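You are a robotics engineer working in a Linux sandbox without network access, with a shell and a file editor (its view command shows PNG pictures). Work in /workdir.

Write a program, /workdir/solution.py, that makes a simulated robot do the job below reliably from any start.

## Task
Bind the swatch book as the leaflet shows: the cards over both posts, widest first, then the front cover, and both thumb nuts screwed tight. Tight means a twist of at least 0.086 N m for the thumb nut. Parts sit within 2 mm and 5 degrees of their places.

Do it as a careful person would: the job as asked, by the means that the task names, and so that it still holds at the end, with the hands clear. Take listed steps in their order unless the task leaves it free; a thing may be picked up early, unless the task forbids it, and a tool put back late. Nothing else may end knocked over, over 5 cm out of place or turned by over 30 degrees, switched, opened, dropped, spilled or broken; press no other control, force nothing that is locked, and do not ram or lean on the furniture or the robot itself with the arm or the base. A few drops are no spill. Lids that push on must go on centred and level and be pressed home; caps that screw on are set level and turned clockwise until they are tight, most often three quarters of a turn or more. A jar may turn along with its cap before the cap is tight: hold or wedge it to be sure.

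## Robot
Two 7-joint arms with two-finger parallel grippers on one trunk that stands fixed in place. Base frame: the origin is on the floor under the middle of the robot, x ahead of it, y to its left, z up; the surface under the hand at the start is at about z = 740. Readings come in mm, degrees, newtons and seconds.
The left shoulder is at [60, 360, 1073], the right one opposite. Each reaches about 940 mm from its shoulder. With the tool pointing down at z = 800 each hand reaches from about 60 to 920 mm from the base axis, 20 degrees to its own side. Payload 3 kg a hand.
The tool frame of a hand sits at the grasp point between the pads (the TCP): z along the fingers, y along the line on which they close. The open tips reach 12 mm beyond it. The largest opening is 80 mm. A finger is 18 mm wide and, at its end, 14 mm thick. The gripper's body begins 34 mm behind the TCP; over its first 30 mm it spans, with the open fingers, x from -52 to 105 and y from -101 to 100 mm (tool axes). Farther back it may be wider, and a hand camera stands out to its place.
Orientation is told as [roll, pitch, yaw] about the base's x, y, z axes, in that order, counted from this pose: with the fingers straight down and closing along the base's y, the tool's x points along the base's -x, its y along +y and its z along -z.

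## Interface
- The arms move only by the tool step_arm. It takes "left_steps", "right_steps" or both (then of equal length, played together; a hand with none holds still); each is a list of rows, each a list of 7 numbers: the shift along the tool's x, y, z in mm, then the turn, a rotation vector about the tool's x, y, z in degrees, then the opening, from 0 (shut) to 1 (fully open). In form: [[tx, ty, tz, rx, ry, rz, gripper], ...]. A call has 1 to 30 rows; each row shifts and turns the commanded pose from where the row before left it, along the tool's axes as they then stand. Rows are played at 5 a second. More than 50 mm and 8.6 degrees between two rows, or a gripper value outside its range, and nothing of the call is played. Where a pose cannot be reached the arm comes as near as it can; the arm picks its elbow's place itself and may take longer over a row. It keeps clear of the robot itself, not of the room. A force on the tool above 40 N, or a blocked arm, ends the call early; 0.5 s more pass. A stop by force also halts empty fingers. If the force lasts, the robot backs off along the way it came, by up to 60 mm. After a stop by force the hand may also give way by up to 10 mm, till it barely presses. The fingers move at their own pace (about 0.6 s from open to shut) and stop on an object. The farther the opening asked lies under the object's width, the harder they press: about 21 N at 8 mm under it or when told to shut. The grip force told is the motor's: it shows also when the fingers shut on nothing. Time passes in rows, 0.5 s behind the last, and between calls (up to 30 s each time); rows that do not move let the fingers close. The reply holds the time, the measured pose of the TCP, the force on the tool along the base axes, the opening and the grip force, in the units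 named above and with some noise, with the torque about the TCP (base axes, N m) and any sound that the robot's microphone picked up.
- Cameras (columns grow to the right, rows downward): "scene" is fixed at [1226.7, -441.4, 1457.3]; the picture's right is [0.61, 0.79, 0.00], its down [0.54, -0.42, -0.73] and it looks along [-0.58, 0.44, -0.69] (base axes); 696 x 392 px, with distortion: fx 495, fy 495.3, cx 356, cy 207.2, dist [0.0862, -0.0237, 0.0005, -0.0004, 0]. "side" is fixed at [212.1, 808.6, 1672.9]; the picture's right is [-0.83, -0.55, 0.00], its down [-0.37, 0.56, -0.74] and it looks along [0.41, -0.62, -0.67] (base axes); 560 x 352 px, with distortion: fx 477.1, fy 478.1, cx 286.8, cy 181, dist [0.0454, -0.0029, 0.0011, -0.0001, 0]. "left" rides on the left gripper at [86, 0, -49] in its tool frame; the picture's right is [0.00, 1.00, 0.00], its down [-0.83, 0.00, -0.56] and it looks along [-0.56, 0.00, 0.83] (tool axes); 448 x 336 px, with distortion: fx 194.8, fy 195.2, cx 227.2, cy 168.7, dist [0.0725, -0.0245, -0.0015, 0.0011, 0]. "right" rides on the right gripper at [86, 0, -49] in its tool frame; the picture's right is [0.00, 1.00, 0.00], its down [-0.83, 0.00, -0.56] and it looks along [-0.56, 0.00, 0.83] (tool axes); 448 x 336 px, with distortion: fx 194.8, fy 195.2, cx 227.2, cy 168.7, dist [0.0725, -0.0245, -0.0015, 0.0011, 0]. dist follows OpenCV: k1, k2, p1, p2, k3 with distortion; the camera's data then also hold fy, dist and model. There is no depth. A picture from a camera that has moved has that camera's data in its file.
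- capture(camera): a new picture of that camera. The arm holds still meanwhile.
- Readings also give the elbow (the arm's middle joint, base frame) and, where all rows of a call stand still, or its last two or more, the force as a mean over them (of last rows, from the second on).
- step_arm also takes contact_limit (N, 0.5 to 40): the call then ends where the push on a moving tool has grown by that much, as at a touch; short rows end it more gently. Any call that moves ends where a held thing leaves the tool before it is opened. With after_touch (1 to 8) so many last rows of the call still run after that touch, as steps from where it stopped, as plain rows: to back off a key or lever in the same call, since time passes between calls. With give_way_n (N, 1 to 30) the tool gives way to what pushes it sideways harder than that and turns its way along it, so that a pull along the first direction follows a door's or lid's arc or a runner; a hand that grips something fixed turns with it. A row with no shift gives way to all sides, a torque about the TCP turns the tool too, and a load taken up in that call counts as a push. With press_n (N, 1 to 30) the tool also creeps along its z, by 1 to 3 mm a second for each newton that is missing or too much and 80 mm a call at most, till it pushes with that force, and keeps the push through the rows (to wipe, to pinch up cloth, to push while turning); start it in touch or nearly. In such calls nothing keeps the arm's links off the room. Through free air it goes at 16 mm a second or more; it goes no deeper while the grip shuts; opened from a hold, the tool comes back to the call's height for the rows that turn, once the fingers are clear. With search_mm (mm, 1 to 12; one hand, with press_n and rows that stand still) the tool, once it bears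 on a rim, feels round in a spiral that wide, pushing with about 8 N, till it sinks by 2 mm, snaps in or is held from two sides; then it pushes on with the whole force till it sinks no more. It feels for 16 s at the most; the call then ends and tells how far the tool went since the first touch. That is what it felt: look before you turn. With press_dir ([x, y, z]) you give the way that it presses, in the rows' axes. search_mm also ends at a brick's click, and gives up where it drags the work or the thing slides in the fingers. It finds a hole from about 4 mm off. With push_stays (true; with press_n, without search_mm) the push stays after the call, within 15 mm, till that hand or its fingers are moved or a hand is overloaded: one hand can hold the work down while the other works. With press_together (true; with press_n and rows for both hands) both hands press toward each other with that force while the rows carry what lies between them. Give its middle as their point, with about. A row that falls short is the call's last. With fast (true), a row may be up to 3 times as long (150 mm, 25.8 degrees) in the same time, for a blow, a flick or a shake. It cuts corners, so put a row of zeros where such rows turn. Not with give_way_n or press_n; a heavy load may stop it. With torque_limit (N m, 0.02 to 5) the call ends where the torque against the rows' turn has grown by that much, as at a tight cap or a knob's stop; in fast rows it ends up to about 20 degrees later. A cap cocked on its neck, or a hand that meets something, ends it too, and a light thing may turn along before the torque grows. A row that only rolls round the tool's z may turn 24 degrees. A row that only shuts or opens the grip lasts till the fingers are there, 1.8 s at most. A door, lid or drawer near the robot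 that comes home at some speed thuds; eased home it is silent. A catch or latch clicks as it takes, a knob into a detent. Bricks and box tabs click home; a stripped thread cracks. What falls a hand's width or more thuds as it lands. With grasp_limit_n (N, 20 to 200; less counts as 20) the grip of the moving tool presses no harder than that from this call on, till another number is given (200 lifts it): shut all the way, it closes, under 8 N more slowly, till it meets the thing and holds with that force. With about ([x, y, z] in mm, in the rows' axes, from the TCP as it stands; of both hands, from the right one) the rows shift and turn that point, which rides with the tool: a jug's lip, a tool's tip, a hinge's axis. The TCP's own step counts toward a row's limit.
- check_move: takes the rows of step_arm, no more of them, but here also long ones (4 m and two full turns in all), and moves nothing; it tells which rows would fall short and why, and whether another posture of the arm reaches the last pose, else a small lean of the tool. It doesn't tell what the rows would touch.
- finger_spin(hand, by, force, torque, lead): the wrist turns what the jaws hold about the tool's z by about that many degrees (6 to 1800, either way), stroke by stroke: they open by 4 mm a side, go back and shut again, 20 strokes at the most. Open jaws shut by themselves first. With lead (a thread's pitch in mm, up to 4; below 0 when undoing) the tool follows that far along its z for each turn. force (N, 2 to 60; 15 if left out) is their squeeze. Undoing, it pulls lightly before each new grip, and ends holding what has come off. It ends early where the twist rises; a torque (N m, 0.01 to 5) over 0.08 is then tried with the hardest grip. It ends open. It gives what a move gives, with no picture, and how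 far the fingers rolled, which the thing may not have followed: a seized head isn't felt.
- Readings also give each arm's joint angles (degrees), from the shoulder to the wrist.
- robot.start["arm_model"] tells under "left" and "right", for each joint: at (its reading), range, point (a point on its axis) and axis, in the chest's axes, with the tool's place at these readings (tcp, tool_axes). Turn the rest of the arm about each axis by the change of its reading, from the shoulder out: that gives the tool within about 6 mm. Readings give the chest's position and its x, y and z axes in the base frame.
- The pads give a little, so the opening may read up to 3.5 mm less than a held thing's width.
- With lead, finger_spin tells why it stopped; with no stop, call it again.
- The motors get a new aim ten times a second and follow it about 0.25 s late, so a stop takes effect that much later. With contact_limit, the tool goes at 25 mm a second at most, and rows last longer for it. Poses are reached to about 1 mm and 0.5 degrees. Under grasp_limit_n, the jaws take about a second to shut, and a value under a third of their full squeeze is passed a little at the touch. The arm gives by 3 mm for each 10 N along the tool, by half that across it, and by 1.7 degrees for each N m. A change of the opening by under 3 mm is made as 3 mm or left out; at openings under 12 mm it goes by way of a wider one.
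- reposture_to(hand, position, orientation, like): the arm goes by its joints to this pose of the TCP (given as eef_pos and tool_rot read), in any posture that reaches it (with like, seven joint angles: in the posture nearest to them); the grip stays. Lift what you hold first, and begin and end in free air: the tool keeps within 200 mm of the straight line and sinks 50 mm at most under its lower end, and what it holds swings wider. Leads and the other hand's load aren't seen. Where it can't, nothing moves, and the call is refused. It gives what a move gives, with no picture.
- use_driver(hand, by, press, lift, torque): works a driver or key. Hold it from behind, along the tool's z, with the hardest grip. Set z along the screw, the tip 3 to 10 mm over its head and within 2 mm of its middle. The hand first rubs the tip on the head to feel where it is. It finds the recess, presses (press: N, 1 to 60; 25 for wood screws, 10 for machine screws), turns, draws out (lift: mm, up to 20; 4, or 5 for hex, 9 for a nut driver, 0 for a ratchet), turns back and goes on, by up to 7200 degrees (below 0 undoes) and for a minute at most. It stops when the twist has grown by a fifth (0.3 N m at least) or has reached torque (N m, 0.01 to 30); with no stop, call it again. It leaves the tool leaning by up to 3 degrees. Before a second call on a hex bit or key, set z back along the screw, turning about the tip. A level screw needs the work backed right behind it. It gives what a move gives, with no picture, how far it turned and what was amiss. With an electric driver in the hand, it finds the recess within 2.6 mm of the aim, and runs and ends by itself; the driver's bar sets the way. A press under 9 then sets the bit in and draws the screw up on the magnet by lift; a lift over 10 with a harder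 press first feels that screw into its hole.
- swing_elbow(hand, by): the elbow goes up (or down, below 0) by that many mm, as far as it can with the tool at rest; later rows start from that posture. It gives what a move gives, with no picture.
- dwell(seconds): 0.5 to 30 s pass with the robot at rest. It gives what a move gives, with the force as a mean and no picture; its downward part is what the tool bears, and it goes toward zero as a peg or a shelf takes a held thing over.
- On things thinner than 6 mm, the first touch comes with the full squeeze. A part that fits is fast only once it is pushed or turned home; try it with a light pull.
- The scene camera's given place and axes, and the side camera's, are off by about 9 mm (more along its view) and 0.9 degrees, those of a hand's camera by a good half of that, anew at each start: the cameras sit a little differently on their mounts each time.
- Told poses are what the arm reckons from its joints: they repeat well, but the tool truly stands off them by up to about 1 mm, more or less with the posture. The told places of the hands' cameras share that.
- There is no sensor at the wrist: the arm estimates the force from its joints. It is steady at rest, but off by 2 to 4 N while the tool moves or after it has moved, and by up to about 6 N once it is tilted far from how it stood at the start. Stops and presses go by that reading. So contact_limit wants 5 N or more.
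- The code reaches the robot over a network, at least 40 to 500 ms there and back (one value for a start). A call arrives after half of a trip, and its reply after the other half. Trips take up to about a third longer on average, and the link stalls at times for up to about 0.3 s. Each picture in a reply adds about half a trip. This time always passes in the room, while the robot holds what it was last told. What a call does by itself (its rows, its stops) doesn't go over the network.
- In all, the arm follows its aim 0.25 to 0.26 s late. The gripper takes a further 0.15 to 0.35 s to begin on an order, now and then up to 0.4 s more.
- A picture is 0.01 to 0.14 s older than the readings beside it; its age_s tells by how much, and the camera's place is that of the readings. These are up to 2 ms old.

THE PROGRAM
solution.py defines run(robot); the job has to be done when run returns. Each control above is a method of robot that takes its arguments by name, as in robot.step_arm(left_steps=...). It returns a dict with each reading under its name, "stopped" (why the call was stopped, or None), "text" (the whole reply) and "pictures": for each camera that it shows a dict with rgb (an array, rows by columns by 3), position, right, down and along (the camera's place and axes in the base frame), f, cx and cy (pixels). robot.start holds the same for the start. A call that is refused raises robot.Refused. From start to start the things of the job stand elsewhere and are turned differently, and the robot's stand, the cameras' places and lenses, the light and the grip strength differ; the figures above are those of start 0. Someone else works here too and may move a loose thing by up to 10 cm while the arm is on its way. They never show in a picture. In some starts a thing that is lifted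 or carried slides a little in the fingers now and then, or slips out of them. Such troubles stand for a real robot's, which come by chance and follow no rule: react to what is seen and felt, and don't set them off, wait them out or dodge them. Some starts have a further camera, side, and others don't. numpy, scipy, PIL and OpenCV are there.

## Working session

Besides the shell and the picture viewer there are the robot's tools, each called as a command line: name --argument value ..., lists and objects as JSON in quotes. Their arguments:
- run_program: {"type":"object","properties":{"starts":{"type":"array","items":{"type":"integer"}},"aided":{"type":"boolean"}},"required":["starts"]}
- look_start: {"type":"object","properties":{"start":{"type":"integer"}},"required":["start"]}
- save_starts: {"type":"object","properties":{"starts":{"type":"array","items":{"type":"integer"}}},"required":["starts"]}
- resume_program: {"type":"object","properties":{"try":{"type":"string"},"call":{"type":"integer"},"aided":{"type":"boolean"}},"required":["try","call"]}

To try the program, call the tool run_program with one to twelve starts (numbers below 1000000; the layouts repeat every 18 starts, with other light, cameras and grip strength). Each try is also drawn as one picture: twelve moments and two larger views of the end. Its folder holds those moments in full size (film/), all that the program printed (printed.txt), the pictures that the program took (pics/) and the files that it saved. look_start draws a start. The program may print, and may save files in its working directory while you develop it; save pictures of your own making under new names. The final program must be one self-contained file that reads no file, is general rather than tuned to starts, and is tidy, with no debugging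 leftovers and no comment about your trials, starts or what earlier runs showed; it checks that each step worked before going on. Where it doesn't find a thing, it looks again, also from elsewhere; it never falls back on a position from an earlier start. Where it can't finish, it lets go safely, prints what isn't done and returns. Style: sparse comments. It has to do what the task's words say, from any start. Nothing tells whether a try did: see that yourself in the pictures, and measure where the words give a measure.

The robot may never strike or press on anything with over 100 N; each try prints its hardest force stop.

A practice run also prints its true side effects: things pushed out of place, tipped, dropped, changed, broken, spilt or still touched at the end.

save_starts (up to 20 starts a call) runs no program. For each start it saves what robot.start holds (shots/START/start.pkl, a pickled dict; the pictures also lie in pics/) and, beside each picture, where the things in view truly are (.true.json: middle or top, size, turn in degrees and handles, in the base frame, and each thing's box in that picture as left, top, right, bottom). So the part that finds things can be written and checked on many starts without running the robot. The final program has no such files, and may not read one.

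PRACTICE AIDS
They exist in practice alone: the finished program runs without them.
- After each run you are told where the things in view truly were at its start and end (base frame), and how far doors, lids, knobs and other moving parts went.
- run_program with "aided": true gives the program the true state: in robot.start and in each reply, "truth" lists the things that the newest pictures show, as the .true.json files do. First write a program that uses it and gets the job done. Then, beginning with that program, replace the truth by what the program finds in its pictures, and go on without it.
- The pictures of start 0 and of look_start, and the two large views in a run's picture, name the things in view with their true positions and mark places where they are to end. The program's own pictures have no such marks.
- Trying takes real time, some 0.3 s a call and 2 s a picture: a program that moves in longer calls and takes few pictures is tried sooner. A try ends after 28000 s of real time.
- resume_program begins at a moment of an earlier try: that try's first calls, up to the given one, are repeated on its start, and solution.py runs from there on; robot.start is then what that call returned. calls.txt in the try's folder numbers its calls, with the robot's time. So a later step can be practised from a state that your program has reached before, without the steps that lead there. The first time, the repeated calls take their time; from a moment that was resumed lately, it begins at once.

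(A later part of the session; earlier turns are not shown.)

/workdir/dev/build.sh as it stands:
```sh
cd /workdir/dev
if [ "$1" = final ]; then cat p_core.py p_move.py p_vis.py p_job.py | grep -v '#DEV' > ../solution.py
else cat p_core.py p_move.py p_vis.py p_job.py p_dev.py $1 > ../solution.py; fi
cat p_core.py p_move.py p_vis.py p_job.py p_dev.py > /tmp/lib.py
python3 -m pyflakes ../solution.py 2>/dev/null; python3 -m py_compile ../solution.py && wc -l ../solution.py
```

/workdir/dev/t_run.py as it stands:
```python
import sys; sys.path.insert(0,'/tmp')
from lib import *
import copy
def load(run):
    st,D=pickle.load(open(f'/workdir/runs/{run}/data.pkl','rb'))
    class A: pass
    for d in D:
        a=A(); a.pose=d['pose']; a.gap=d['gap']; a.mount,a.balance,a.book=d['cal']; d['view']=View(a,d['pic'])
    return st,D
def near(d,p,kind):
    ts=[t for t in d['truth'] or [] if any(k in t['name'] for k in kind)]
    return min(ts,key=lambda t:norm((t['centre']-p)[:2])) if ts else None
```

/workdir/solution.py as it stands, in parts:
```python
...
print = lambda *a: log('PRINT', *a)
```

run_program --starts '[86,92,95,97]' --aided true

```text
start 86: the program ran to its end; ended at 1305 s after 599 calls; force stops 0; side effects: none; picture: runs/040_start86/film.png
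truly, at the start (base frame, mm): purple swatch card middle [760.0, -155.0, 755.0], turned 0.0 degrees; orange swatch card middle [665.0, 345.0, 755.0], turned -90.0 degrees; green swatch card middle [855.0, 345.0, 755.0], turned -90.0 degrees; yellow swatch card middle [760.0, -245.0, 755.0], turned 0.0 degrees; red swatch card middle [760.0, -65.0, 755.0], turned 0.0 degrees; front cover middle [760.0, 345.0, 755.0], turned -90.0 degrees; thumb nut middle [671.0, 125.0, 752.0], turned -122.0 degrees; thumb nut middle [683.0, 62.0, 752.0], turned -16.0 degrees; swatch project board middle [760.0, 95.0, 747.0], turned -90.0 degrees
truly, at the end (base frame, mm): purple swatch card middle [801.0, 87.0, 751.0], turned -89.0 degrees; orange swatch card middle [803.0, 87.0, 754.0], turned -89.0 degrees; green swatch card middle [806.0, 87.0, 757.0], turned -89.0 degrees; yellow swatch card middle [808.0, 87.0, 760.0], turned -89.0 degrees; red swatch card middle [810.0, 87.0, 763.0], turned -89.0 degrees; front cover middle [813.0, 87.0, 766.0], turned -89.0 degrees; thumb nut middle [817.0, 139.0, 774.0], turned -153.0 degrees; thumb nut middle [818.0, 35.0, 774.0], turned -50.0 degrees; swatch project board middle [768.0, 86.0, 747.0], turned -89.0 degrees; back cover middle [798.0, 86.0, 761.0], turned -90.0 degrees

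start 92: the program ran to its end; ended at 1189 s after 530 calls; force stops 0; side effects: none; picture: runs/040_start92/film.png
truly, at the start (base frame, mm): purple swatch card middle [710.0, -355.0, 755.0], turned 0.0 degrees; orange swatch card middle [615.0, 145.0, 755.0], turned -90.0 degrees; green swatch card middle [805.0, 145.0, 755.0], turned -90.0 degrees; yellow swatch card middle [710.0, -445.0, 755.0], turned 0.0 degrees; red swatch card middle [710.0, -265.0, 755.0], turned 0.0 degrees; front cover middle [710.0, 145.0, 755.0], turned -90.0 degrees; thumb nut middle [625.0, -58.0, 752.0], turned -90.0 degrees; thumb nut middle [612.0, -128.0, 752.0], turned 70.0 degrees; swatch project board middle [710.0, -105.0, 747.0], turned -90.0 degrees; back cover middle [740.0, -105.0, 761.0], turned -90.0 degrees
truly, at the end (base frame, mm): purple swatch card middle [752.0, -91.0, 751.0], turned -89.0 degrees; orange swatch card middle [755.0, -90.0, 754.0], turned -89.0 degrees; green swatch card middle [757.0, -90.0, 757.0], turned -89.0 degrees; yellow swatch card middle [759.0, -91.0, 760.0], turned -89.0 degrees; red swatch card middle [762.0, -90.0, 763.0], turned -89.0 degrees; front cover middle [765.0, -90.0, 766.0], turned -89.0 degrees; thumb nut middle [769.0, -38.0, 774.0], turned -111.0 degrees; thumb nut middle [770.0, -142.0, 774.0], turned 38.0 degrees; swatch project board middle [719.0, -92.0, 747.0], turned -89.0 degrees; back cover middle [749.0, -91.0, 761.0], turned -89.0 degrees

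start 95: the program ran to its end; ended at 1423 s after 585 calls; force stops 1, the hardest at 40 N; side effects: none; picture: runs/040_start95/film.png
truly, at the start (base frame, mm): purple swatch card middle [710.0, -205.0, 755.0], turned 0.0 degrees; orange swatch card middle [615.0, 295.0, 755.0], turned -90.0 degrees; green swatch card middle [805.0, 295.0, 755.0], turned -90.0 degrees; yellow swatch card middle [710.0, -295.0, 755.0], turned 0.0 degrees; red swatch card middle [710.0, -115.0, 755.0], turned 0.0 degrees; front cover middle [710.0, 295.0, 755.0], turned -90.0 degrees; thumb nut middle [644.0, 94.0, 752.0], turned 60.0 degrees; thumb nut middle [633.0, 11.0, 752.0], turned -152.0 degrees; swatch project board middle [710.0, 45.0, 747.0], turned -90.0 degrees; back cover middle [740.0, 45.0, 761.0], turned -90.0 degrees
truly, at the end (base frame, mm): purple swatch card middle [745.0, 57.0, 751.0], turned -90.0 degrees; orange swatch card middle [747.0, 56.0, 754.0], turned -90.0 degrees; green swatch card middle [749.0, 56.0, 757.0], turned -90.0 degrees; yellow swatch card middle [751.0, 56.0, 760.0], turned -90.0 degrees; red swatch card middle [754.0, 57.0, 763.0], turned -90.0 degrees; front cover middle [758.0, 57.0, 766.0], turned -90.0 degrees; thumb nut middle [762.0, 109.0, 774.0], turned 29.0 degrees; thumb nut middle [761.0, 5.0, 774.0], turned 173.0 degrees; swatch project board middle [711.0, 57.0, 747.0], turned -90.0 degrees; back cover middle [741.0, 57.0, 761.0], turned -90.0 degrees

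start 97: the program ran to its end; ended at 1364 s after 546 calls; force stops 0; side effects: none; picture: runs/040_start97/film.png
truly, at the start (base frame, mm): purple swatch card middle [710.0, -155.0, 755.0], turned 0.0 degrees; orange swatch card middle [615.0, 345.0, 755.0], turned -90.0 degrees; green swatch card middle [805.0, 345.0, 755.0], turned -90.0 degrees; yellow swatch card middle [710.0, -245.0, 755.0], turned 0.0 degrees; red swatch card middle [710.0, -65.0, 755.0], turned 0.0 degrees; front cover middle [710.0, 345.0, 755.0], turned -90.0 degrees; thumb nut middle [625.0, 142.0, 752.0], turned -90.0 degrees; thumb nut middle [608.0, 56.0, 752.0], turned -13.0 degrees; swatch project board middle [710.0, 95.0, 747.0], turned -90.0 degrees; back cover middle [740.0, 95.0, 761.0], turned -90.0 degrees
truly, at the end (base frame, mm): purple swatch card middle [753.0, 109.0, 751.0], turned -89.0 degrees; orange swatch card middle [755.0, 109.0, 754.0], turned -89.0 degrees; green swatch card middle [758.0, 109.0, 757.0], turned -88.0 degrees; yellow swatch card middle [760.0, 110.0, 760.0], turned -89.0 degrees; red swatch card middle [763.0, 110.0, 763.0], turned -89.0 degrees; front cover middle [766.0, 110.0, 766.0], turned -89.0 degrees; thumb nut middle [769.0, 161.0, 774.0], turned -117.0 degrees; thumb nut middle [771.0, 57.0, 774.0], turned -41.0 degrees; swatch project board middle [720.0, 108.0, 747.0], turned -89.0 degrees; back cover middle [750.0, 109.0, 761.0], turned -89.0 degrees
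```

```bash
cd /workdir && for s in 86 92 95 97; do echo "--- $s"; grep -E '^(TROUBLE|drag|DRAGGED|PRINT [TN]|book)' runs/040_start$s/log.txt | cut -c1-150; done
```

```text
--- 86
book 0.16376689744266068 0.026395892254967634
book 0.01839140628542559 -0.01977054355424457
book 0.8732266373229898 0.09823950027460171
book 0.34895810596205645 0.3395161764375132
DRAGGED mat 15 [('purpl', [793.0, 86.0, 751.0], -90.0), ('swatc', [760.0, 85.0, 747.0], -90.0), ('back ', [790.0, 85.0, 761.0], -90.0)]
book 8.671330929403341 0.13959397067785062
book now [790.3 85.4 750.0 h-90.6 r0.0 p-0.0] [('purpl', [794.0, 86.0, 751.0], -90.0), ('back ', [790.0, 85.0, 761.0], -90.0), ('swatc', [760.0, 85.0,
DRAGGED mat 18 [('purpl', [801.0, 86.0, 751.0], -89.0), ('orang', [803.0, 85.0, 754.0], -89.0), ('green', [806.0, 85.0, 757.0], -89.0)]
book 7.542226850367464 0.5211221113607394
book now [797.8 86.3 750.0 h-90.0 r0.0 p-0.0] [('purpl', [801.0, 86.0, 751.0], -89.0), ('orang', [803.0, 85.0, 754.0], -89.0), ('green', [806.0, 85.0,
DRAGGED mat 6 [('purpl', [801.0, 88.0, 751.0], -89.0), ('orang', [803.0, 87.0, 754.0], -89.0), ('green', [806.0, 87.0, 757.0], -89.0)]
DRAGGED mat 7 [('purpl', [801.0, 88.0, 751.0], -89.0), ('orang', [803.0, 88.0, 754.0], -89.0), ('green', [805.0, 88.0, 757.0], -89.0)]
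PRINT The swatch book is bound.
--- 92
book 0.23740960530750446 0.10958131883975852
book 0.12520282817341943 -0.012734977051607643
book 0.36079836140449884 0.2561435595668655
book 0.14848392609379088 0.17561110913113964
DRAGGED mat 5 [('purpl', [743.0, -105.0, 751.0], -90.0), ('swatc', [710.0, -105.0, 747.0], -90.0), ('back ', [740.0, -105.0, 761.0], -90.0)]
DRAGGED mat 22 [('purpl', [743.0, -91.0, 751.0], -90.0), ('orang', [745.0, -90.0, 754.0], -90.0), ('green', [748.0, -91.0, 757.0], -90.0)]
book 14.115294476267222 -0.08878763120017652
book now [739.9 -91.2 750.0 h-89.9 r0.0 p-0.0] [('purpl', [743.0, -91.0, 751.0], -90.0), ('orang', [746.0, -90.0, 754.0], -90.0), ('green', [748.0, -9
drag 1 [711.0 -267.4 754.8 h-179.5 r-18.1 p0.4] -> [710.8 -251.4 756.6 h-179.5 r-0.0 p-0.0] -5.4 right [711.4 -307.5 759.1 h-179.5 r0.0 p-0.0] 2.0
DRAGGED mat 22 [('purpl', [752.0, -89.0, 751.0], -89.0), ('orang', [755.0, -89.0, 754.0], -88.0), ('green', [757.0, -89.0, 757.0], -89.0)]
book 10.269471807651255 1.3117388161257395
book now [750.1 -90.3 750.0 h-88.6 r0.0 p-0.0] [('purpl', [752.0, -89.0, 751.0], -89.0), ('orang', [755.0, -89.0, 754.0], -88.0), ('green', [757.0, -8
DRAGGED mat 6 [('purpl', [752.0, -91.0, 751.0], -89.0), ('orang', [755.0, -91.0, 754.0], -89.0), ('green', [757.0, -91.0, 757.0], -89.0)]
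PRINT The swatch book is bound.
--- 95
book 0.3148681732845724 -0.055156835393077586
book 0.2663510921225488 -0.03463575531053209
book 0.4589574443284449 -0.2864242879337695
book 0.6085970033877718 -0.04050674609078442
DRAGGED mat 5 [('purpl', [743.0, 45.0, 751.0], -90.0), ('swatc', [710.0, 45.0, 747.0], -90.0), ('back ', [740.0, 45.0, 761.0], -90.0)]
DRAGGED mat 22 [('purpl', [744.0, 60.0, 751.0], -90.0), ('orang', [745.0, 59.0, 754.0], -90.0), ('green', [748.0, 59.0, 757.0], -90.0)]
book 14.2752773819039 -0.2113413019979049
book now [740.5 59.8 750.0 h-90.4 r0.0 p-0.0] [('purpl', [744.0, 60.0, 751.0], -90.0), ('orang', [746.0, 59.0, 754.0], -90.0), ('green', [748.0, 59.0,
drag 3 [709.8 -116.5 754.7 h0.3 r19.0 p-0.4] -> [709.6 -100.5 756.2 h0.3 r0.0 p0.0] -5.4 right [710.0 -156.6 759.1 h0.3 r0.0 p-0.0] 1.8
drag 2 [710.2 -112.2 755.6 h-0.1 r23.7 p-0.0] -> [762.3 -111.0 756.2 h-0.1 r-0.0 p-0.0] -5.2 left [618.7 -110.7 766.3 h-0.1 r0.0 p-0.0] 1.8
book 0.15747340505315296 -0.04070100200253535
drag 3 [763.7 -128.9 752.0 h-1.1 r12.2 p-0.2] -> [764.3 -96.9 756.2 h-1.1 r-0.0 p-0.0] -5.2 right [763.0 -164.1 759.1 h88.9 r0.0 p-0.0] 1.8
book 0.23174142105094347 0.06884886873145035
TROUBLE it did not go over the posts
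DRAGGED mat 22 [('purpl', [746.0, 60.0, 751.0], -90.0), ('orang', [748.0, 59.0, 754.0], -90.0), ('green', [750.0, 59.0, 757.0], -90.0)]
DRAGGED mat 6 [('purpl', [744.0, 58.0, 751.0], -90.0), ('orang', [747.0, 57.0, 754.0], -90.0), ('green', [749.0, 57.0, 757.0], -90.0)]
PRINT The swatch book is bound.
--- 97
book 0.2549602961833159 0.0060080032082510115
book 0.23077080888652227 -0.011339635247225033
book 0.31919545314415426 0.14013353224720504
book 0.3568033228018488 0.21092318186454406
DRAGGED mat 5 [('purpl', [743.0, 95.0, 751.0], -90.0), ('swatc', [710.0, 95.0, 747.0], -90.0), ('back ', [740.0, 95.0, 761.0], -90.0)]
TROUBLE stopped in row 6 (right hand): the held thing left the tool
DRAGGED mat 22 [('purpl', [743.0, 110.0, 751.0], -90.0), ('orang', [746.0, 110.0, 754.0], -90.0), ('green', [749.0, 109.0, 757.0], -90.0)]
book 15.472001335048542 0.07253999721829985
book now [740.8 110.0 750.0 h-89.7 r0.0 p-0.0] [('purpl', [744.0, 110.0, 751.0], -90.0), ('orang', [746.0, 110.0, 754.0], -90.0), ('green', [749.0, 10
DRAGGED mat 22 [('purpl', [753.0, 111.0, 751.0], -89.0), ('orang', [755.0, 111.0, 754.0], -89.0), ('green', [758.0, 110.0, 757.0], -89.0)]
book 9.337282686625862 1.0438230479813058
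book now [750.1 110.5 750.0 h-88.7 r0.0 p-0.0] [('purpl', [753.0, 111.0, 751.0], -89.0), ('orang', [755.0, 111.0, 754.0], -89.0), ('green', [758.0, 11
DRAGGED mat 6 [('purpl', [752.0, 109.0, 751.0], -89.0), ('orang', [755.0, 109.0, 754.0], -89.0), ('green', [758.0, 108.0, 757.0], -89.0)]
book 2.294186951120159 -0.30041767201996095
PRINT The swatch book is bound.
```

```bash
cd /workdir && grep -nE 'stopped' runs/040_start95/log.txt | grep -viE 'contact|touch|torque asked|twist' | cut -c1-260; n=$(grep -nE 'stopped' runs/040_start95/log.txt | grep -E '40' | grep -i force | head -1 | cut -d: -f1); sed -n "$((n-9)),$((n+5))p" runs/040_start95/log.txt | cut -c1-240
```

```text
221:   . l 333.5 [753.8, 74.9, 787.5] [0.9, 0.3, -90.8] e [ 0.6 -0.2  6.8] F [0.3, -0.1, -0.3] g 37.1 19.7 E [361, 276, 1169] stopped in row 6 (left hand): the force on the tool changed by as much as was asked; the commanded pose now lies on the row's line, as
229:   . l 339.3 [753.5, 75.3, 787.3] [1.4, 0.5, -90.3] e [0.4 0.1 6.5] F [-0.2, 0.8, -0.8] g 37.1 19.6 E [360, 276, 1170] stopped in row 6 (left hand): the force on the tool changed by as much as was asked; the commanded pose now lies on the row's line, as fa
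239:   . l 347.6 [755.8, 75.6, 787.4] [1.0, 0.7, -90.3] e [1.2 0.3 6.4] F [1.1, 2.2, 0.1] g 37.1 19.4 E [361, 275, 1167] stopped in row 6 (left hand): the force on the tool changed by as much as was asked; the commanded pose now lies on the row's line, as far 
249:   . l 355.9 [753.0, 74.9, 787.2] [1.2, 1.0, -90.2] e [ 1.4 -0.2  6.4] F [1.1, 0.7, -0.4] g 37.1 19.5 E [360, 274, 1170] stopped in row 5 (left hand): the force on the tool changed by as much as was asked; the commanded pose now lies on the row's line, as 
259:   . l 364.3 [753.3, 75.4, 787.2] [1.6, 1.2, -90.3] e [ 0.3 -1.   6.5] F [0.9, 1.7, 0.1] g 37.1 19.8 E [359, 274, 1171] stopped in row 5 (left hand): the force on the tool changed by as much as was asked; the commanded pose now lies on the row's line, as f
267:   . l 370.1 [753.1, 73.6, 787.4] [1.2, 1.4, -90.3] e [0.1 0.1 6.7] F [-0.6, 3.1, 0.1] g 37.1 19.2 E [360, 273, 1169] stopped in row 6 (left hand): the force on the tool changed by as much as was asked; the commanded pose now lies on the row's line, as far
275:   . l 379.4 [682.3, -115.1, 767.9] [-3.3, 1.9, 0.2] e [0.3 0.  1.8] F [-1.3, 0.0, -0.2] g 37.0 20.1 E [324, 172, 1110] stopped in row 11 (left hand): the force on the tool changed by as much as was asked; the commanded pose now lies on the row's line, as 
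297:   . r 421.6 [710.2, -139.8, 762.7] [0.0, -0.3, 0.5] e [ 0.4 -6.3  3.6] F [0.8, 1.0, 4.4] g 0.0 27.1 E [346, -291, 1215] stopped in row 8 (right hand): the force on the tool changed by as much as was asked; the commanded pose now lies on the row's line, as
298:   . r 423.2 [710.3, -140.2, 762.0] [-0.1, -0.2, 0.4] e [ 0.5 -6.7  2.3] F [-0.7, -1.3, 3.6] g 0.0 27.1 E [346, -291, 1215] stopped in row 5 (right hand): the force on the tool changed by as much as was asked; the commanded pose now lies on the row's line,
299:   . r 425.0 [711.0, -136.5, 763.3] [-0.1, -0.2, 0.5] e [ 1.2 -3.   3. ] F [-1.8, -0.1, 3.4] g 0.0 27.0 E [346, -290, 1214] stopped in row 6 (right hand): the force on the tool changed by as much as was asked; the commanded pose now lies on the row's line,
432:   . r 653.8 [649.3, -192.2, 759.4] [-0.1, 0.0, -0.1] e [-12.4  -0.8  -0.6] F [-3.6, 1.0, 2.1] g 0.2 0.0 E [325, -318, 1260] stops so far: 1, the hardest at 40 N stopped in row 12 (right hand): the force on the tool passed its limit at 40 N (the readings a
# 56 reach_card
refind 1.28 ('[709.8 -116.5 754.7 h0.3 r19.0 p-0.4]', 38.0, 1.0)
plan 280.9 left (14, 180, 0, 38, np.float64(-13.300676782910111)) [ 7.05 -1.69] 1.6
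threaded? [[-103.1, -221.8, -10.7], [1.5, -117.2, -9.9]]
drag 3 [709.8 -116.5 754.7 h0.3 r19.0 p-0.4] -> [709.6 -100.5 756.2 h0.3 r0.0 p0.0] -5.4 right [710.0 -156.6 759.1 h0.3 r0.0 p-0.0] 1.8
   . l 412.9 [599.1, 379.5, 980.4] [-0.2, 0.0, 0.0] e [-0.9 -0.5  0.4] F [2.3, 1.3, -2.9] g 80.0 0.1 E [170, 363, 1381]
   . r 416.1 [710.4, -156.5, 790.5] [-0.1, -0.2, 0.5] e [0.4 0.1 1.4] F [-0.1, 0.8, 2.5] g 0.0 27.0 E [337, -301, 1236]
   . r 419.2 [710.4, -156.1, 761.5] [-0.1, -0.2, 0.5] e [0.4 0.5 2.4] F [-1.1, 3.0, 1.6] g 0.0 27.4 E [346, -298, 1218]
   . r 421.6 [710.2, -139.8, 762.7] [0.0, -0.3, 0.5] e [ 0.4 -6.3  3.6] F [0.8, 1.0, 4.4] g 0.0 27.1 E [346, -291, 1215] stopped in row 8 (right hand): the force on the tool changed by as much as was asked; the commanded pose now lies on th
   . r 423.2 [710.3, -140.2, 762.0] [-0.1, -0.2, 0.4] e [ 0.5 -6.7  2.3] F [-0.7, -1.3, 3.6] g 0.0 27.1 E [346, -291, 1215] stopped in row 5 (right hand): the force on the tool changed by as much as was asked; the commanded pose now lies on
   . r 425.0 [711.0, -136.5, 763.3] [-0.1, -0.2, 0.5] e [ 1.2 -3.   3. ] F [-1.8, -0.1, 3.4] g 0.0 27.0 E [346, -290, 1214] stopped in row 6 (right hand): the force on the tool changed by as much as was asked; the commanded pose now lies on
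   . r 426.3 [710.7, -141.6, 763.2] [-0.1, -0.2, 0.4] e [-0.3 -0.1 -1.1] F [0.0, 2.6, 2.0] g 0.0 26.9 E [346, -292, 1216]
   . r 428.2 [711.2, -141.3, 807.9] [-0.1, -0.2, 0.4] e [ 0.2  0.2 -1.4] F [-1.8, 1.0, 2.1] g 0.0 27.1 E [332, -296, 1242]
   . r 431.4 [709.6, -100.8, 894.9] [0.1, 12.1, 21.6] e [-0.  -0.3 -1.1] F [-0.9, 2.2, 1.6] g 79.8 0.0 E [334, -282, 1233]
# 57 look_down
```

```bash
cd /workdir && sh dev/build.sh final && awk 'length>120' solution.py; grep -nE 'log\(|DEV|time\.|pickle|truth' solution.py; cp solution.py dev/sol_final4.py; python3 -c "
for s in [7778,200,201,203,205,206,207,208,209,212,214,215]: print(s,s%18,end='; ')"
```

```text
1418 ../solution.py
345:    logs = np.log(np.asarray(colours) + 20)
355:        shading = np.log((colours.mean(-1) + 20) / (colour.mean() + 20))
687:        return trial.share + 0.05 * (trial is fit) - 2 * min(0.1, np.log(open_face(views, trial)[2] + 20).std())
7778 2; 200 2; 201 3; 203 5; 205 7; 206 8; 207 9; 208 10; 209 11; 212 14; 214 16; 215 17; 
```

run_program --starts '[7778,200,201,203,205,206,207,208,209,212,214,215]'

```text
start 7778: the program ran to its end; ended at 911 s after 418 calls; force stops 0; side effects: none; picture: runs/041_start7778/film.png
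truly, at the start (base frame, mm): purple swatch card middle [710.0, -355.0, 755.0], turned 0.0 degrees; orange swatch card middle [615.0, 145.0, 755.0], turned -90.0 degrees; green swatch card middle [805.0, 145.0, 755.0], turned -90.0 degrees; yellow swatch card middle [710.0, -445.0, 755.0], turned 0.0 degrees; red swatch card middle [710.0, -265.0, 755.0], turned 0.0 degrees; front cover middle [710.0, 145.0, 755.0], turned -90.0 degrees; thumb nut middle [625.0, -58.0, 752.0], turned -90.0 degrees; thumb nut middle [612.0, -128.0, 752.0], turned 70.0 degrees; swatch project board middle [710.0, -105.0, 747.0], turned -90.0 degrees; back cover middle [740.0, -105.0, 761.0], turned -90.0 degrees
truly, at the end (base frame, mm): purple swatch card middle [743.0, -105.0, 751.0], turned -90.0 degrees; orange swatch card middle [746.0, -105.0, 754.0], turned -90.0 degrees; green swatch card middle [747.0, -105.0, 757.0], turned -90.0 degrees; yellow swatch card middle [750.0, -105.0, 760.0], turned -90.0 degrees; red swatch card middle [752.0, -105.0, 763.0], turned -90.0 degrees; front cover middle [755.0, -104.0, 766.0], turned -91.0 degrees; thumb nut middle [760.0, -53.0, 774.0], turned -120.0 degrees; thumb nut middle [759.0, -157.0, 774.0], turned 34.0 degrees; swatch project board middle [710.0, -105.0, 747.0], turned -90.0 degrees; back cover middle [740.0, -105.0, 761.0], turned -90.0 degrees
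The swatch book is bound.

start 200: the program ran to its end; ended at 894 s after 415 calls; force stops 0; side effects: none; picture: runs/041_start200/film.png
truly, at the start (base frame, mm): purple swatch card middle [710.0, -355.0, 755.0], turned 0.0 degrees; orange swatch card middle [615.0, 145.0, 755.0], turned -90.0 degrees; green swatch card middle [805.0, 145.0, 755.0], turned -90.0 degrees; yellow swatch card middle [710.0, -445.0, 755.0], turned 0.0 degrees; red swatch card middle [710.0, -265.0, 755.0], turned 0.0 degrees; front cover middle [710.0, 145.0, 755.0], turned -90.0 degrees; thumb nut middle [625.0, -58.0, 752.0], turned -90.0 degrees; thumb nut middle [612.0, -128.0, 752.0], turned 70.0 degrees; swatch project board middle [710.0, -105.0, 747.0], turned -90.0 degrees; back cover middle [740.0, -105.0, 761.0], turned -90.0 degrees
truly, at the end (base frame, mm): purple swatch card middle [742.0, -105.0, 751.0], turned -91.0 degrees; orange swatch card middle [746.0, -105.0, 754.0], turned -90.0 degrees; green swatch card middle [748.0, -105.0, 757.0], turned -90.0 degrees; yellow swatch card middle [750.0, -105.0, 760.0], turned -90.0 degrees; red swatch card middle [752.0, -105.0, 763.0], turned -91.0 degrees; front cover middle [755.0, -105.0, 766.0], turned -91.0 degrees; thumb nut middle [760.0, -53.0, 774.0], turned -115.0 degrees; thumb nut middle [759.0, -157.0, 774.0], turned 42.0 degrees; swatch project board middle [710.0, -105.0, 747.0], turned -90.0 degrees; back cover middle [739.0, -105.0, 761.0], turned -90.0 degrees
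The swatch book is bound.

start 201: the program ran to its end; ended at 951 s after 408 calls; force stops 0; side effects: none; picture: runs/041_start201/film.png
truly, at the start (base frame, mm): purple swatch card middle [710.0, -255.0, 755.0], turned 0.0 degrees; orange swatch card middle [615.0, 245.0, 755.0], turned -90.0 degrees; green swatch card middle [805.0, 245.0, 755.0], turned -90.0 degrees; yellow swatch card middle [710.0, -345.0, 755.0], turned 0.0 degrees; red swatch card middle [710.0, -165.0, 755.0], turned 0.0 degrees; front cover middle [710.0, 245.0, 755.0], turned -90.0 degrees; thumb nut middle [625.0, 42.0, 752.0], turned -90.0 degrees; thumb nut middle [616.0, -31.0, 752.0], turned -131.0 degrees; swatch project board middle [710.0, -5.0, 747.0], turned -90.0 degrees; back cover middle [740.0, -5.0, 761.0], turned -90.0 degrees
truly, at the end (base frame, mm): purple swatch card middle [743.0, -5.0, 751.0], turned -90.0 degrees; orange swatch card middle [745.0, -6.0, 754.0], turned -91.0 degrees; green swatch card middle [748.0, -6.0, 757.0], turned -90.0 degrees; yellow swatch card middle [750.0, -5.0, 760.0], turned -90.0 degrees; red swatch card middle [753.0, -5.0, 763.0], turned -90.0 degrees; front cover middle [756.0, -5.0, 766.0], turned -90.0 degrees; thumb nut middle [760.0, 47.0, 774.0], turned -119.0 degrees; thumb nut middle [760.0, -57.0, 774.0], turned -164.0 degrees
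The swatch book is bound.

start 203: the program ran to its end; ended at 4774 s after 1989 calls; force stops 7, the hardest at 40 N; side effects: none; picture: runs/041_start203/film.png
truly, at the start (base frame, mm): purple swatch card middle [710.0, -205.0, 755.0], turned 0.0 degrees; orange swatch card middle [615.0, 295.0, 755.0], turned -90.0 degrees; green swatch card middle [805.0, 295.0, 755.0], turned -90.0 degrees; yellow swatch card middle [710.0, -295.0, 755.0], turned 0.0 degrees; red swatch card middle [710.0, -115.0, 755.0], turned 0.0 degrees; front cover middle [710.0, 295.0, 755.0], turned -90.0 degrees; thumb nut middle [644.0, 94.0, 752.0], turned 60.0 degrees; thumb nut middle [633.0, 11.0, 752.0], turned -152.0 degrees; swatch project board middle [710.0, 45.0, 747.0], turned -90.0 degrees; back cover middle [740.0, 45.0, 761.0], turned -90.0 degrees
truly, at the end (base frame, mm): purple swatch card middle [811.0, 51.0, 751.0], turned -90.0 degrees; orange swatch card middle [814.0, 51.0, 754.0], turned -90.0 degrees; green swatch card middle [817.0, 51.0, 757.0], turned -90.0 degrees; yellow swatch card middle [819.0, 51.0, 760.0], turned -90.0 degrees; red swatch card middle [822.0, 51.0, 763.0], turned -91.0 degrees; front cover middle [825.0, 51.0, 766.0], turned -91.0 degrees; thumb nut middle [829.0, 103.0, 774.0], turned 52.0 degrees; thumb nut middle [828.0, -1.0, 774.0], turned 36.0 degrees; swatch project board middle [779.0, 50.0, 747.0], turned -90.0 degrees
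Setback with the front cover: something is in the way of the fingers.
Setback with the front cover: something is in the way of the fingers.
Setback with the first thumb nut: the grasp failed.
Setback with the first thumb nut: stopped in row 3 (left hand): the held thing left the tool.
Setback with the first thumb nut: the grasp failed.
Setback with the first thumb nut: the nut did not get tight.
Setback with the first thumb nut: the grasp failed.
Setback with the first thumb nut: the grasp failed.
Setback with the first thumb nut: stopped in row 3 (left hand): the force on the tool changed by as much as was asked.
Setback with the second thumb nut: the nut did not get tight.
Setback with the second thumb nut: the nut did not get tight.
Setback with the second thumb nut: the nut is not between the fingers.
Setback with the second thumb nut: the nut is not between the fingers.
Setback with the second thumb nut: the nut is not between the fingers.
Setback with the second thumb nut: the nut is not between the fingers.
Setback with the second thumb nut: the nut is not between the fingers.
Setback with the second thumb nut: the nut is not between the fingers.
Setback with the second thumb nut: the nut is not between the fingers.
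Setback with the second thumb nut: the nut is not between the fingers.
Setback with the second thumb nut: the nut is not between the fingers.
Setback with the second thumb nut: the nut is not between the fingers.
Not done: the second thumb nut.

start 205: the program ran to its end; ended at 922 s after 411 calls; force stops 0; side effects: none; picture: runs/041_start205/film.png
truly, at the start (base frame, mm): purple swatch card middle [710.0, -155.0, 755.0], turned 0.0 degrees; orange swatch card middle [615.0, 345.0, 755.0], turned -90.0 degrees; green swatch card middle [805.0, 345.0, 755.0], turned -90.0 degrees; yellow swatch card middle [710.0, -245.0, 755.0], turned 0.0 degrees; red swatch card middle [710.0, -65.0, 755.0], turned 0.0 degrees; front cover middle [710.0, 345.0, 755.0], turned -90.0 degrees; thumb nut middle [625.0, 142.0, 752.0], turned -90.0 degrees; thumb nut middle [608.0, 56.0, 752.0], turned -13.0 degrees; swatch project board middle [710.0, 95.0, 747.0], turned -90.0 degrees; back cover middle [740.0, 95.0, 761.0], turned -90.0 degrees
truly, at the end (base frame, mm): purple swatch card middle [743.0, 95.0, 751.0], turned -91.0 degrees; orange swatch card middle [745.0, 95.0, 754.0], turned -91.0 degrees; green swatch card middle [747.0, 95.0, 757.0], turned -91.0 degrees; yellow swatch card middle [750.0, 95.0, 760.0], turned -90.0 degrees; red swatch card middle [752.0, 95.0, 763.0], turned -90.0 degrees; front cover middle [755.0, 95.0, 766.0], turned -90.0 degrees; thumb nut middle [760.0, 147.0, 774.0], turned -115.0 degrees; thumb nut middle [760.0, 43.0, 774.0], turned -39.0 degrees; swatch project board middle [710.0, 95.0, 747.0], turned -90.0 degrees; back cover middle [740.0, 95.0, 761.0], turned -90.0 degrees
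Setback with the 58 mm card: stopped in row 6 (left hand): the held thing left the tool.
The swatch book is bound.

start 206: the program ran to its end; ended at 1006 s after 446 calls; force stops 0; side effects: none; picture: runs/041_start206/film.png
truly, at the start (base frame, mm): purple swatch card middle [760.0, -155.0, 755.0], turned 0.0 degrees; orange swatch card middle [665.0, 345.0, 755.0], turned -90.0 degrees; green swatch card middle [855.0, 345.0, 755.0], turned -90.0 degrees; yellow swatch card middle [760.0, -245.0, 755.0], turned 0.0 degrees; red swatch card middle [760.0, -65.0, 755.0], turned 0.0 degrees; front cover middle [760.0, 345.0, 755.0], turned -90.0 degrees; thumb nut middle [682.0, 162.0, 752.0], turned 132.0 degrees; thumb nut middle [675.0, 48.0, 752.0], turned -90.0 degrees; swatch project board middle [760.0, 95.0, 747.0], turned -90.0 degrees; back cover middle [790.0, 95.0, 761.0], turned -90.0 degrees
truly, at the end (base frame, mm): purple swatch card middle [792.0, 96.0, 751.0], turned -91.0 degrees; orange swatch card middle [795.0, 96.0, 754.0], turned -91.0 degrees; green swatch card middle [797.0, 96.0, 757.0], turned -91.0 degrees; yellow swatch card middle [801.0, 96.0, 760.0], turned -91.0 degrees; red swatch card middle [802.0, 96.0, 763.0], turned -91.0 degrees; front cover middle [805.0, 96.0, 766.0], turned -91.0 degrees; thumb nut middle [810.0, 147.0, 774.0], turned 96.0 degrees; thumb nut middle [809.0, 43.0, 774.0], turned -128.0 degrees; swatch project board middle [760.0, 96.0, 747.0], turned -90.0 degrees; back cover middle [790.0, 96.0, 761.0], turned -90.0 degrees
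Setback with the 48 mm card: stopped in row 4 (left hand): the held thing left the tool.
The swatch book is bound.

start 207: the program ran to its end; ended at 943 s after 397 calls; force stops 0; side effects: none; picture: runs/041_start207/film.png
truly, at the start (base frame, mm): purple swatch card middle [760.0, -305.0, 755.0], turned 0.0 degrees; orange swatch card middle [665.0, 195.0, 755.0], turned -90.0 degrees; green swatch card middle [855.0, 195.0, 755.0], turned -90.0 degrees; yellow swatch card middle [760.0, -395.0, 755.0], turned 0.0 degrees; red swatch card middle [760.0, -215.0, 755.0], turned 0.0 degrees; front cover middle [760.0, 195.0, 755.0], turned -90.0 degrees; thumb nut middle [675.0, -8.0, 752.0], turned -90.0 degrees; thumb nut middle [678.0, -71.0, 752.0], turned 41.0 degrees; swatch project board middle [760.0, -55.0, 747.0], turned -90.0 degrees; back cover middle [790.0, -55.0, 761.0], turned -90.0 degrees
truly, at the end (base frame, mm): purple swatch card middle [793.0, -56.0, 751.0], turned -90.0 degrees; orange swatch card middle [796.0, -56.0, 754.0], turned -91.0 degrees; green swatch card middle [799.0, -56.0, 757.0], turned -90.0 degrees; yellow swatch card middle [801.0, -56.0, 760.0], turned -90.0 degrees; red swatch card middle [804.0, -56.0, 763.0], turned -90.0 degrees; front cover middle [806.0, -56.0, 766.0], turned -90.0 degrees; thumb nut middle [811.0, -4.0, 774.0], turned -122.0 degrees; thumb nut middle [810.0, -108.0, 774.0], turned 5.0 degrees; swatch project board middle [760.0, -56.0, 747.0], turned -90.0 degrees; back cover middle [790.0, -56.0, 761.0], turned -90.0 degrees
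The swatch book is bound.

start 208: the program ran to its end; ended at 980 s after 422 calls; force stops 0; side effects: none; picture: runs/041_start208/film.png
truly, at the start (base frame, mm): purple swatch card middle [710.0, -255.0, 755.0], turned 0.0 degrees; orange swatch card middle [615.0, 245.0, 755.0], turned -90.0 degrees; green swatch card middle [805.0, 245.0, 755.0], turned -90.0 degrees; yellow swatch card middle [710.0, -345.0, 755.0], turned 0.0 degrees; red swatch card middle [710.0, -165.0, 755.0], turned 0.0 degrees; front cover middle [710.0, 245.0, 755.0], turned -90.0 degrees; thumb nut middle [625.0, 42.0, 752.0], turned -90.0 degrees; thumb nut middle [642.0, -28.0, 752.0], turned -70.0 degrees; swatch project board middle [710.0, -5.0, 747.0], turned -90.0 degrees; back cover middle [740.0, -5.0, 761.0], turned -90.0 degrees
truly, at the end (base frame, mm): purple swatch card middle [743.0, -6.0, 751.0], turned -90.0 degrees; orange swatch card middle [746.0, -5.0, 754.0], turned -90.0 degrees; green swatch card middle [748.0, -5.0, 757.0], turned -90.0 degrees; yellow swatch card middle [750.0, -6.0, 760.0], turned -90.0 degrees; red swatch card middle [753.0, -6.0, 763.0], turned -90.0 degrees; front cover middle [756.0, -6.0, 766.0], turned -90.0 degrees; thumb nut middle [760.0, -57.0, 774.0], turned -160.0 degrees; thumb nut middle [760.0, 47.0, 774.0], turned -99.0 degrees
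The swatch book is bound.

start 209: the program ran to its end; ended at 939 s after 404 calls; force stops 0; side effects: none; picture: runs/041_start209/film.png
truly, at the start (base frame, mm): purple swatch card middle [760.0, -255.0, 755.0], turned 0.0 degrees; orange swatch card middle [665.0, 245.0, 755.0], turned -90.0 degrees; green swatch card middle [855.0, 245.0, 755.0], turned -90.0 degrees; yellow swatch card middle [760.0, -345.0, 755.0], turned 0.0 degrees; red swatch card middle [760.0, -165.0, 755.0], turned 0.0 degrees; front cover middle [760.0, 245.0, 755.0], turned -90.0 degrees; thumb nut middle [675.0, 42.0, 752.0], turned -90.0 degrees; thumb nut middle [677.0, -34.0, 752.0], turned -105.0 degrees; swatch project board middle [760.0, -5.0, 747.0], turned -90.0 degrees; back cover middle [790.0, -5.0, 761.0], turned -90.0 degrees
truly, at the end (base frame, mm): purple swatch card middle [793.0, -7.0, 751.0], turned -90.0 degrees; orange swatch card middle [796.0, -7.0, 754.0], turned -90.0 degrees; green swatch card middle [798.0, -7.0, 757.0], turned -90.0 degrees; yellow swatch card middle [801.0, -6.0, 760.0], turned -90.0 degrees; red swatch card middle [803.0, -6.0, 763.0], turned -90.0 degrees; front cover middle [806.0, -6.0, 766.0], turned -90.0 degrees; thumb nut middle [811.0, 46.0, 774.0], turned -126.0 degrees; thumb nut middle [810.0, -58.0, 774.0], turned -144.0 degrees
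The swatch book is bound.

start 212: the program ran to its end; ended at 1002 s after 427 calls; force stops 0; side effects: none; picture: runs/041_start212/film.png
truly, at the start (base frame, mm): purple swatch card middle [760.0, -155.0, 755.0], turned 0.0 degrees; orange swatch card middle [665.0, 345.0, 755.0], turned -90.0 degrees; green swatch card middle [855.0, 345.0, 755.0], turned -90.0 degrees; yellow swatch card middle [760.0, -245.0, 755.0], turned 0.0 degrees; red swatch card middle [760.0, -65.0, 755.0], turned 0.0 degrees; front cover middle [760.0, 345.0, 755.0], turned -90.0 degrees; thumb nut middle [671.0, 125.0, 752.0], turned -122.0 degrees; thumb nut middle [683.0, 62.0, 752.0], turned -16.0 degrees
truly, at the end (base frame, mm): purple swatch card middle [793.0, 94.0, 751.0], turned -90.0 degrees; orange swatch card middle [795.0, 95.0, 754.0], turned -91.0 degrees; green swatch card middle [798.0, 95.0, 757.0], turned -91.0 degrees; yellow swatch card middle [801.0, 94.0, 760.0], turned -91.0 degrees; red swatch card middle [803.0, 94.0, 763.0], turned -91.0 degrees; front cover middle [806.0, 95.0, 766.0], turned -90.0 degrees; thumb nut middle [811.0, 146.0, 774.0], turned -149.0 degrees; thumb nut middle [810.0, 42.0, 774.0], turned -48.0 degrees; swatch project board middle [760.0, 94.0, 747.0], turned -90.0 degrees; back cover middle [790.0, 94.0, 761.0], turned -90.0 degrees
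The swatch book is bound.

start 214: the program ran to its end; ended at 1016 s after 405 calls; force stops 0; side effects: none; picture: runs/041_start214/film.png
truly, at the start (base frame, mm): purple swatch card middle [710.0, -205.0, 755.0], turned 0.0 degrees; orange swatch card middle [615.0, 295.0, 755.0], turned -90.0 degrees; green swatch card middle [805.0, 295.0, 755.0], turned -90.0 degrees; yellow swatch card middle [710.0, -295.0, 755.0], turned 0.0 degrees; red swatch card middle [710.0, -115.0, 755.0], turned 0.0 degrees; front cover middle [710.0, 295.0, 755.0], turned -90.0 degrees; thumb nut middle [625.0, 92.0, 752.0], turned -90.0 degrees; thumb nut middle [625.0, -2.0, 752.0], turned -90.0 degrees; swatch project board middle [710.0, 45.0, 747.0], turned -90.0 degrees; back cover middle [740.0, 45.0, 761.0], turned -90.0 degrees
truly, at the end (base frame, mm): purple swatch card middle [743.0, 44.0, 751.0], turned -90.0 degrees; orange swatch card middle [746.0, 44.0, 754.0], turned -90.0 degrees; green swatch card middle [748.0, 44.0, 757.0], turned -90.0 degrees; yellow swatch card middle [751.0, 44.0, 760.0], turned -90.0 degrees; red swatch card middle [753.0, 44.0, 763.0], turned -90.0 degrees; front cover middle [756.0, 44.0, 766.0], turned -90.0 degrees; thumb nut middle [760.0, 96.0, 774.0], turned -122.0 degrees; thumb nut middle [760.0, -8.0, 774.0], turned -126.0 degrees; swatch project board middle [710.0, 45.0, 747.0], turned -90.0 degrees; back cover middle [740.0, 44.0, 761.0], turned -90.0 degrees
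The swatch book is bound.

start 215: the program ran to its end; ended at 1031 s after 404 calls; force stops 0; side effects: none; picture: runs/041_start215/film.png
truly, at the start (base frame, mm): purple swatch card middle [710.0, -255.0, 755.0], turned 0.0 degrees; orange swatch card middle [615.0, 245.0, 755.0], turned -90.0 degrees; green swatch card middle [805.0, 245.0, 755.0], turned -90.0 degrees; yellow swatch card middle [710.0, -345.0, 755.0], turned 0.0 degrees; red swatch card middle [710.0, -165.0, 755.0], turned 0.0 degrees; front cover middle [710.0, 245.0, 755.0], turned -90.0 degrees; thumb nut middle [632.0, 50.0, 752.0], turned -36.0 degrees; thumb nut middle [641.0, -26.0, 752.0], turned -70.0 degrees; swatch project board middle [710.0, -5.0, 747.0], turned -90.0 degrees; back cover middle [740.0, -5.0, 761.0], turned -90.0 degrees
truly, at the end (base frame, mm): purple swatch card middle [742.0, -6.0, 751.0], turned -90.0 degrees; orange swatch card middle [745.0, -6.0, 754.0], turned -90.0 degrees; green swatch card middle [748.0, -6.0, 757.0], turned -90.0 degrees; yellow swatch card middle [750.0, -6.0, 760.0], turned -90.0 degrees; red swatch card middle [752.0, -6.0, 763.0], turned -90.0 degrees; front cover middle [755.0, -5.0, 766.0], turned -90.0 degrees; thumb nut middle [760.0, 46.0, 774.0], turned -66.0 degrees; thumb nut middle [759.0, -58.0, 774.0], turned -104.0 degrees
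The swatch book is bound.
```

```bash
cd /workdir; head -5 runs/041_start203/calls.txt | cut -c1-250; ls runs/041_start203 runs/041_start203/pics | head -14; ls runs/041_start203/pics/*.png | wc -l; cat dev/t_replay.py; nproc; uptime
```

```text
1 2.8 s step_arm
2 5.2 s step_arm
3 5.3 s capture
4 7.9 s step_arm
5 10.5 s step_arm
runs/041_start203:
calls.txt
film
film.png
pics
printed.txt
solution.py

runs/041_start203/pics:
000_left.json
000_left.png
000_right.json
000_right.png
000_scene.json
253
from t_run import *
import json,glob,os
class R:
    class Refused(Exception): pass
def setup(run,start):
    r=R(); r.start=pickle.load(open(f'/workdir/shots/{start}/start.pkl','rb')); b=Binder(r)
    files=[f for f in sorted(glob.glob(f"/workdir/runs/{run}/pics/*.png"),key=lambda g:int(os.path.basename(g).split("_")[0])) if not os.path.basename(f).startswith('000')]
    def view(f):
        if isinstance(f,int): f=[g for g in files if int(os.path.basename(g).split("_")[0])==f][0]
        p=json.load(open(f[:-4]+'.json')); p['rgb']=cv2.imread(f)[...,::-1]; a=b.arms['right' in f]
        a.pose=frame(Rotation.from_matrix(np.c_[p['right'],p['down'],p['along']]).as_matrix(),p['position'])@inverse(a.told_mount); a.gap=80
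        return View(a,p)
    it=iter(files); b.look_from=lambda *a: view(next(it)); b.find_book()
    return b,view
if __name__=='__main__':
    b,view=setup('026_start108',108)
    for w in WIDTHS[:4]:
        c=min(b.cards,key=lambda c:abs(c.width-w)-25*c.trust); b.cards.remove(c); c.width=w; c.pose=b.over_posts(b.arms[0],w,len(b.stack)*3); b.stack.append(c)
    c=min(b.cards,key=lambda c:abs(c.width-38)-5*c.trust); c.width=38; c.measured=True
    for ids in [(148,150),(158,161),(202,204),(254,256),(305,307),(328,330),(338,341),(344,),(353,355),(358,),(383,386),(389,),(399,401)]:
        LOG.clear()
        for i in ids: v=view(i); s=refind(v,c)
        b.plan_card(c,v.arm); cost,arm,side,first,last,pose=min(b.pushes(c),key=lambda p:p[0]); c.pushed.append(side)
        print(ids,round(s,2),fmt(c.pose),LOG[-1],'| push',round(cost,1),(last-first)[:2,3].round(),fmt(pose))
2
 04:30:58 up 19:46,  0 users,  load average: 0.19, 0.05, 0.01
```

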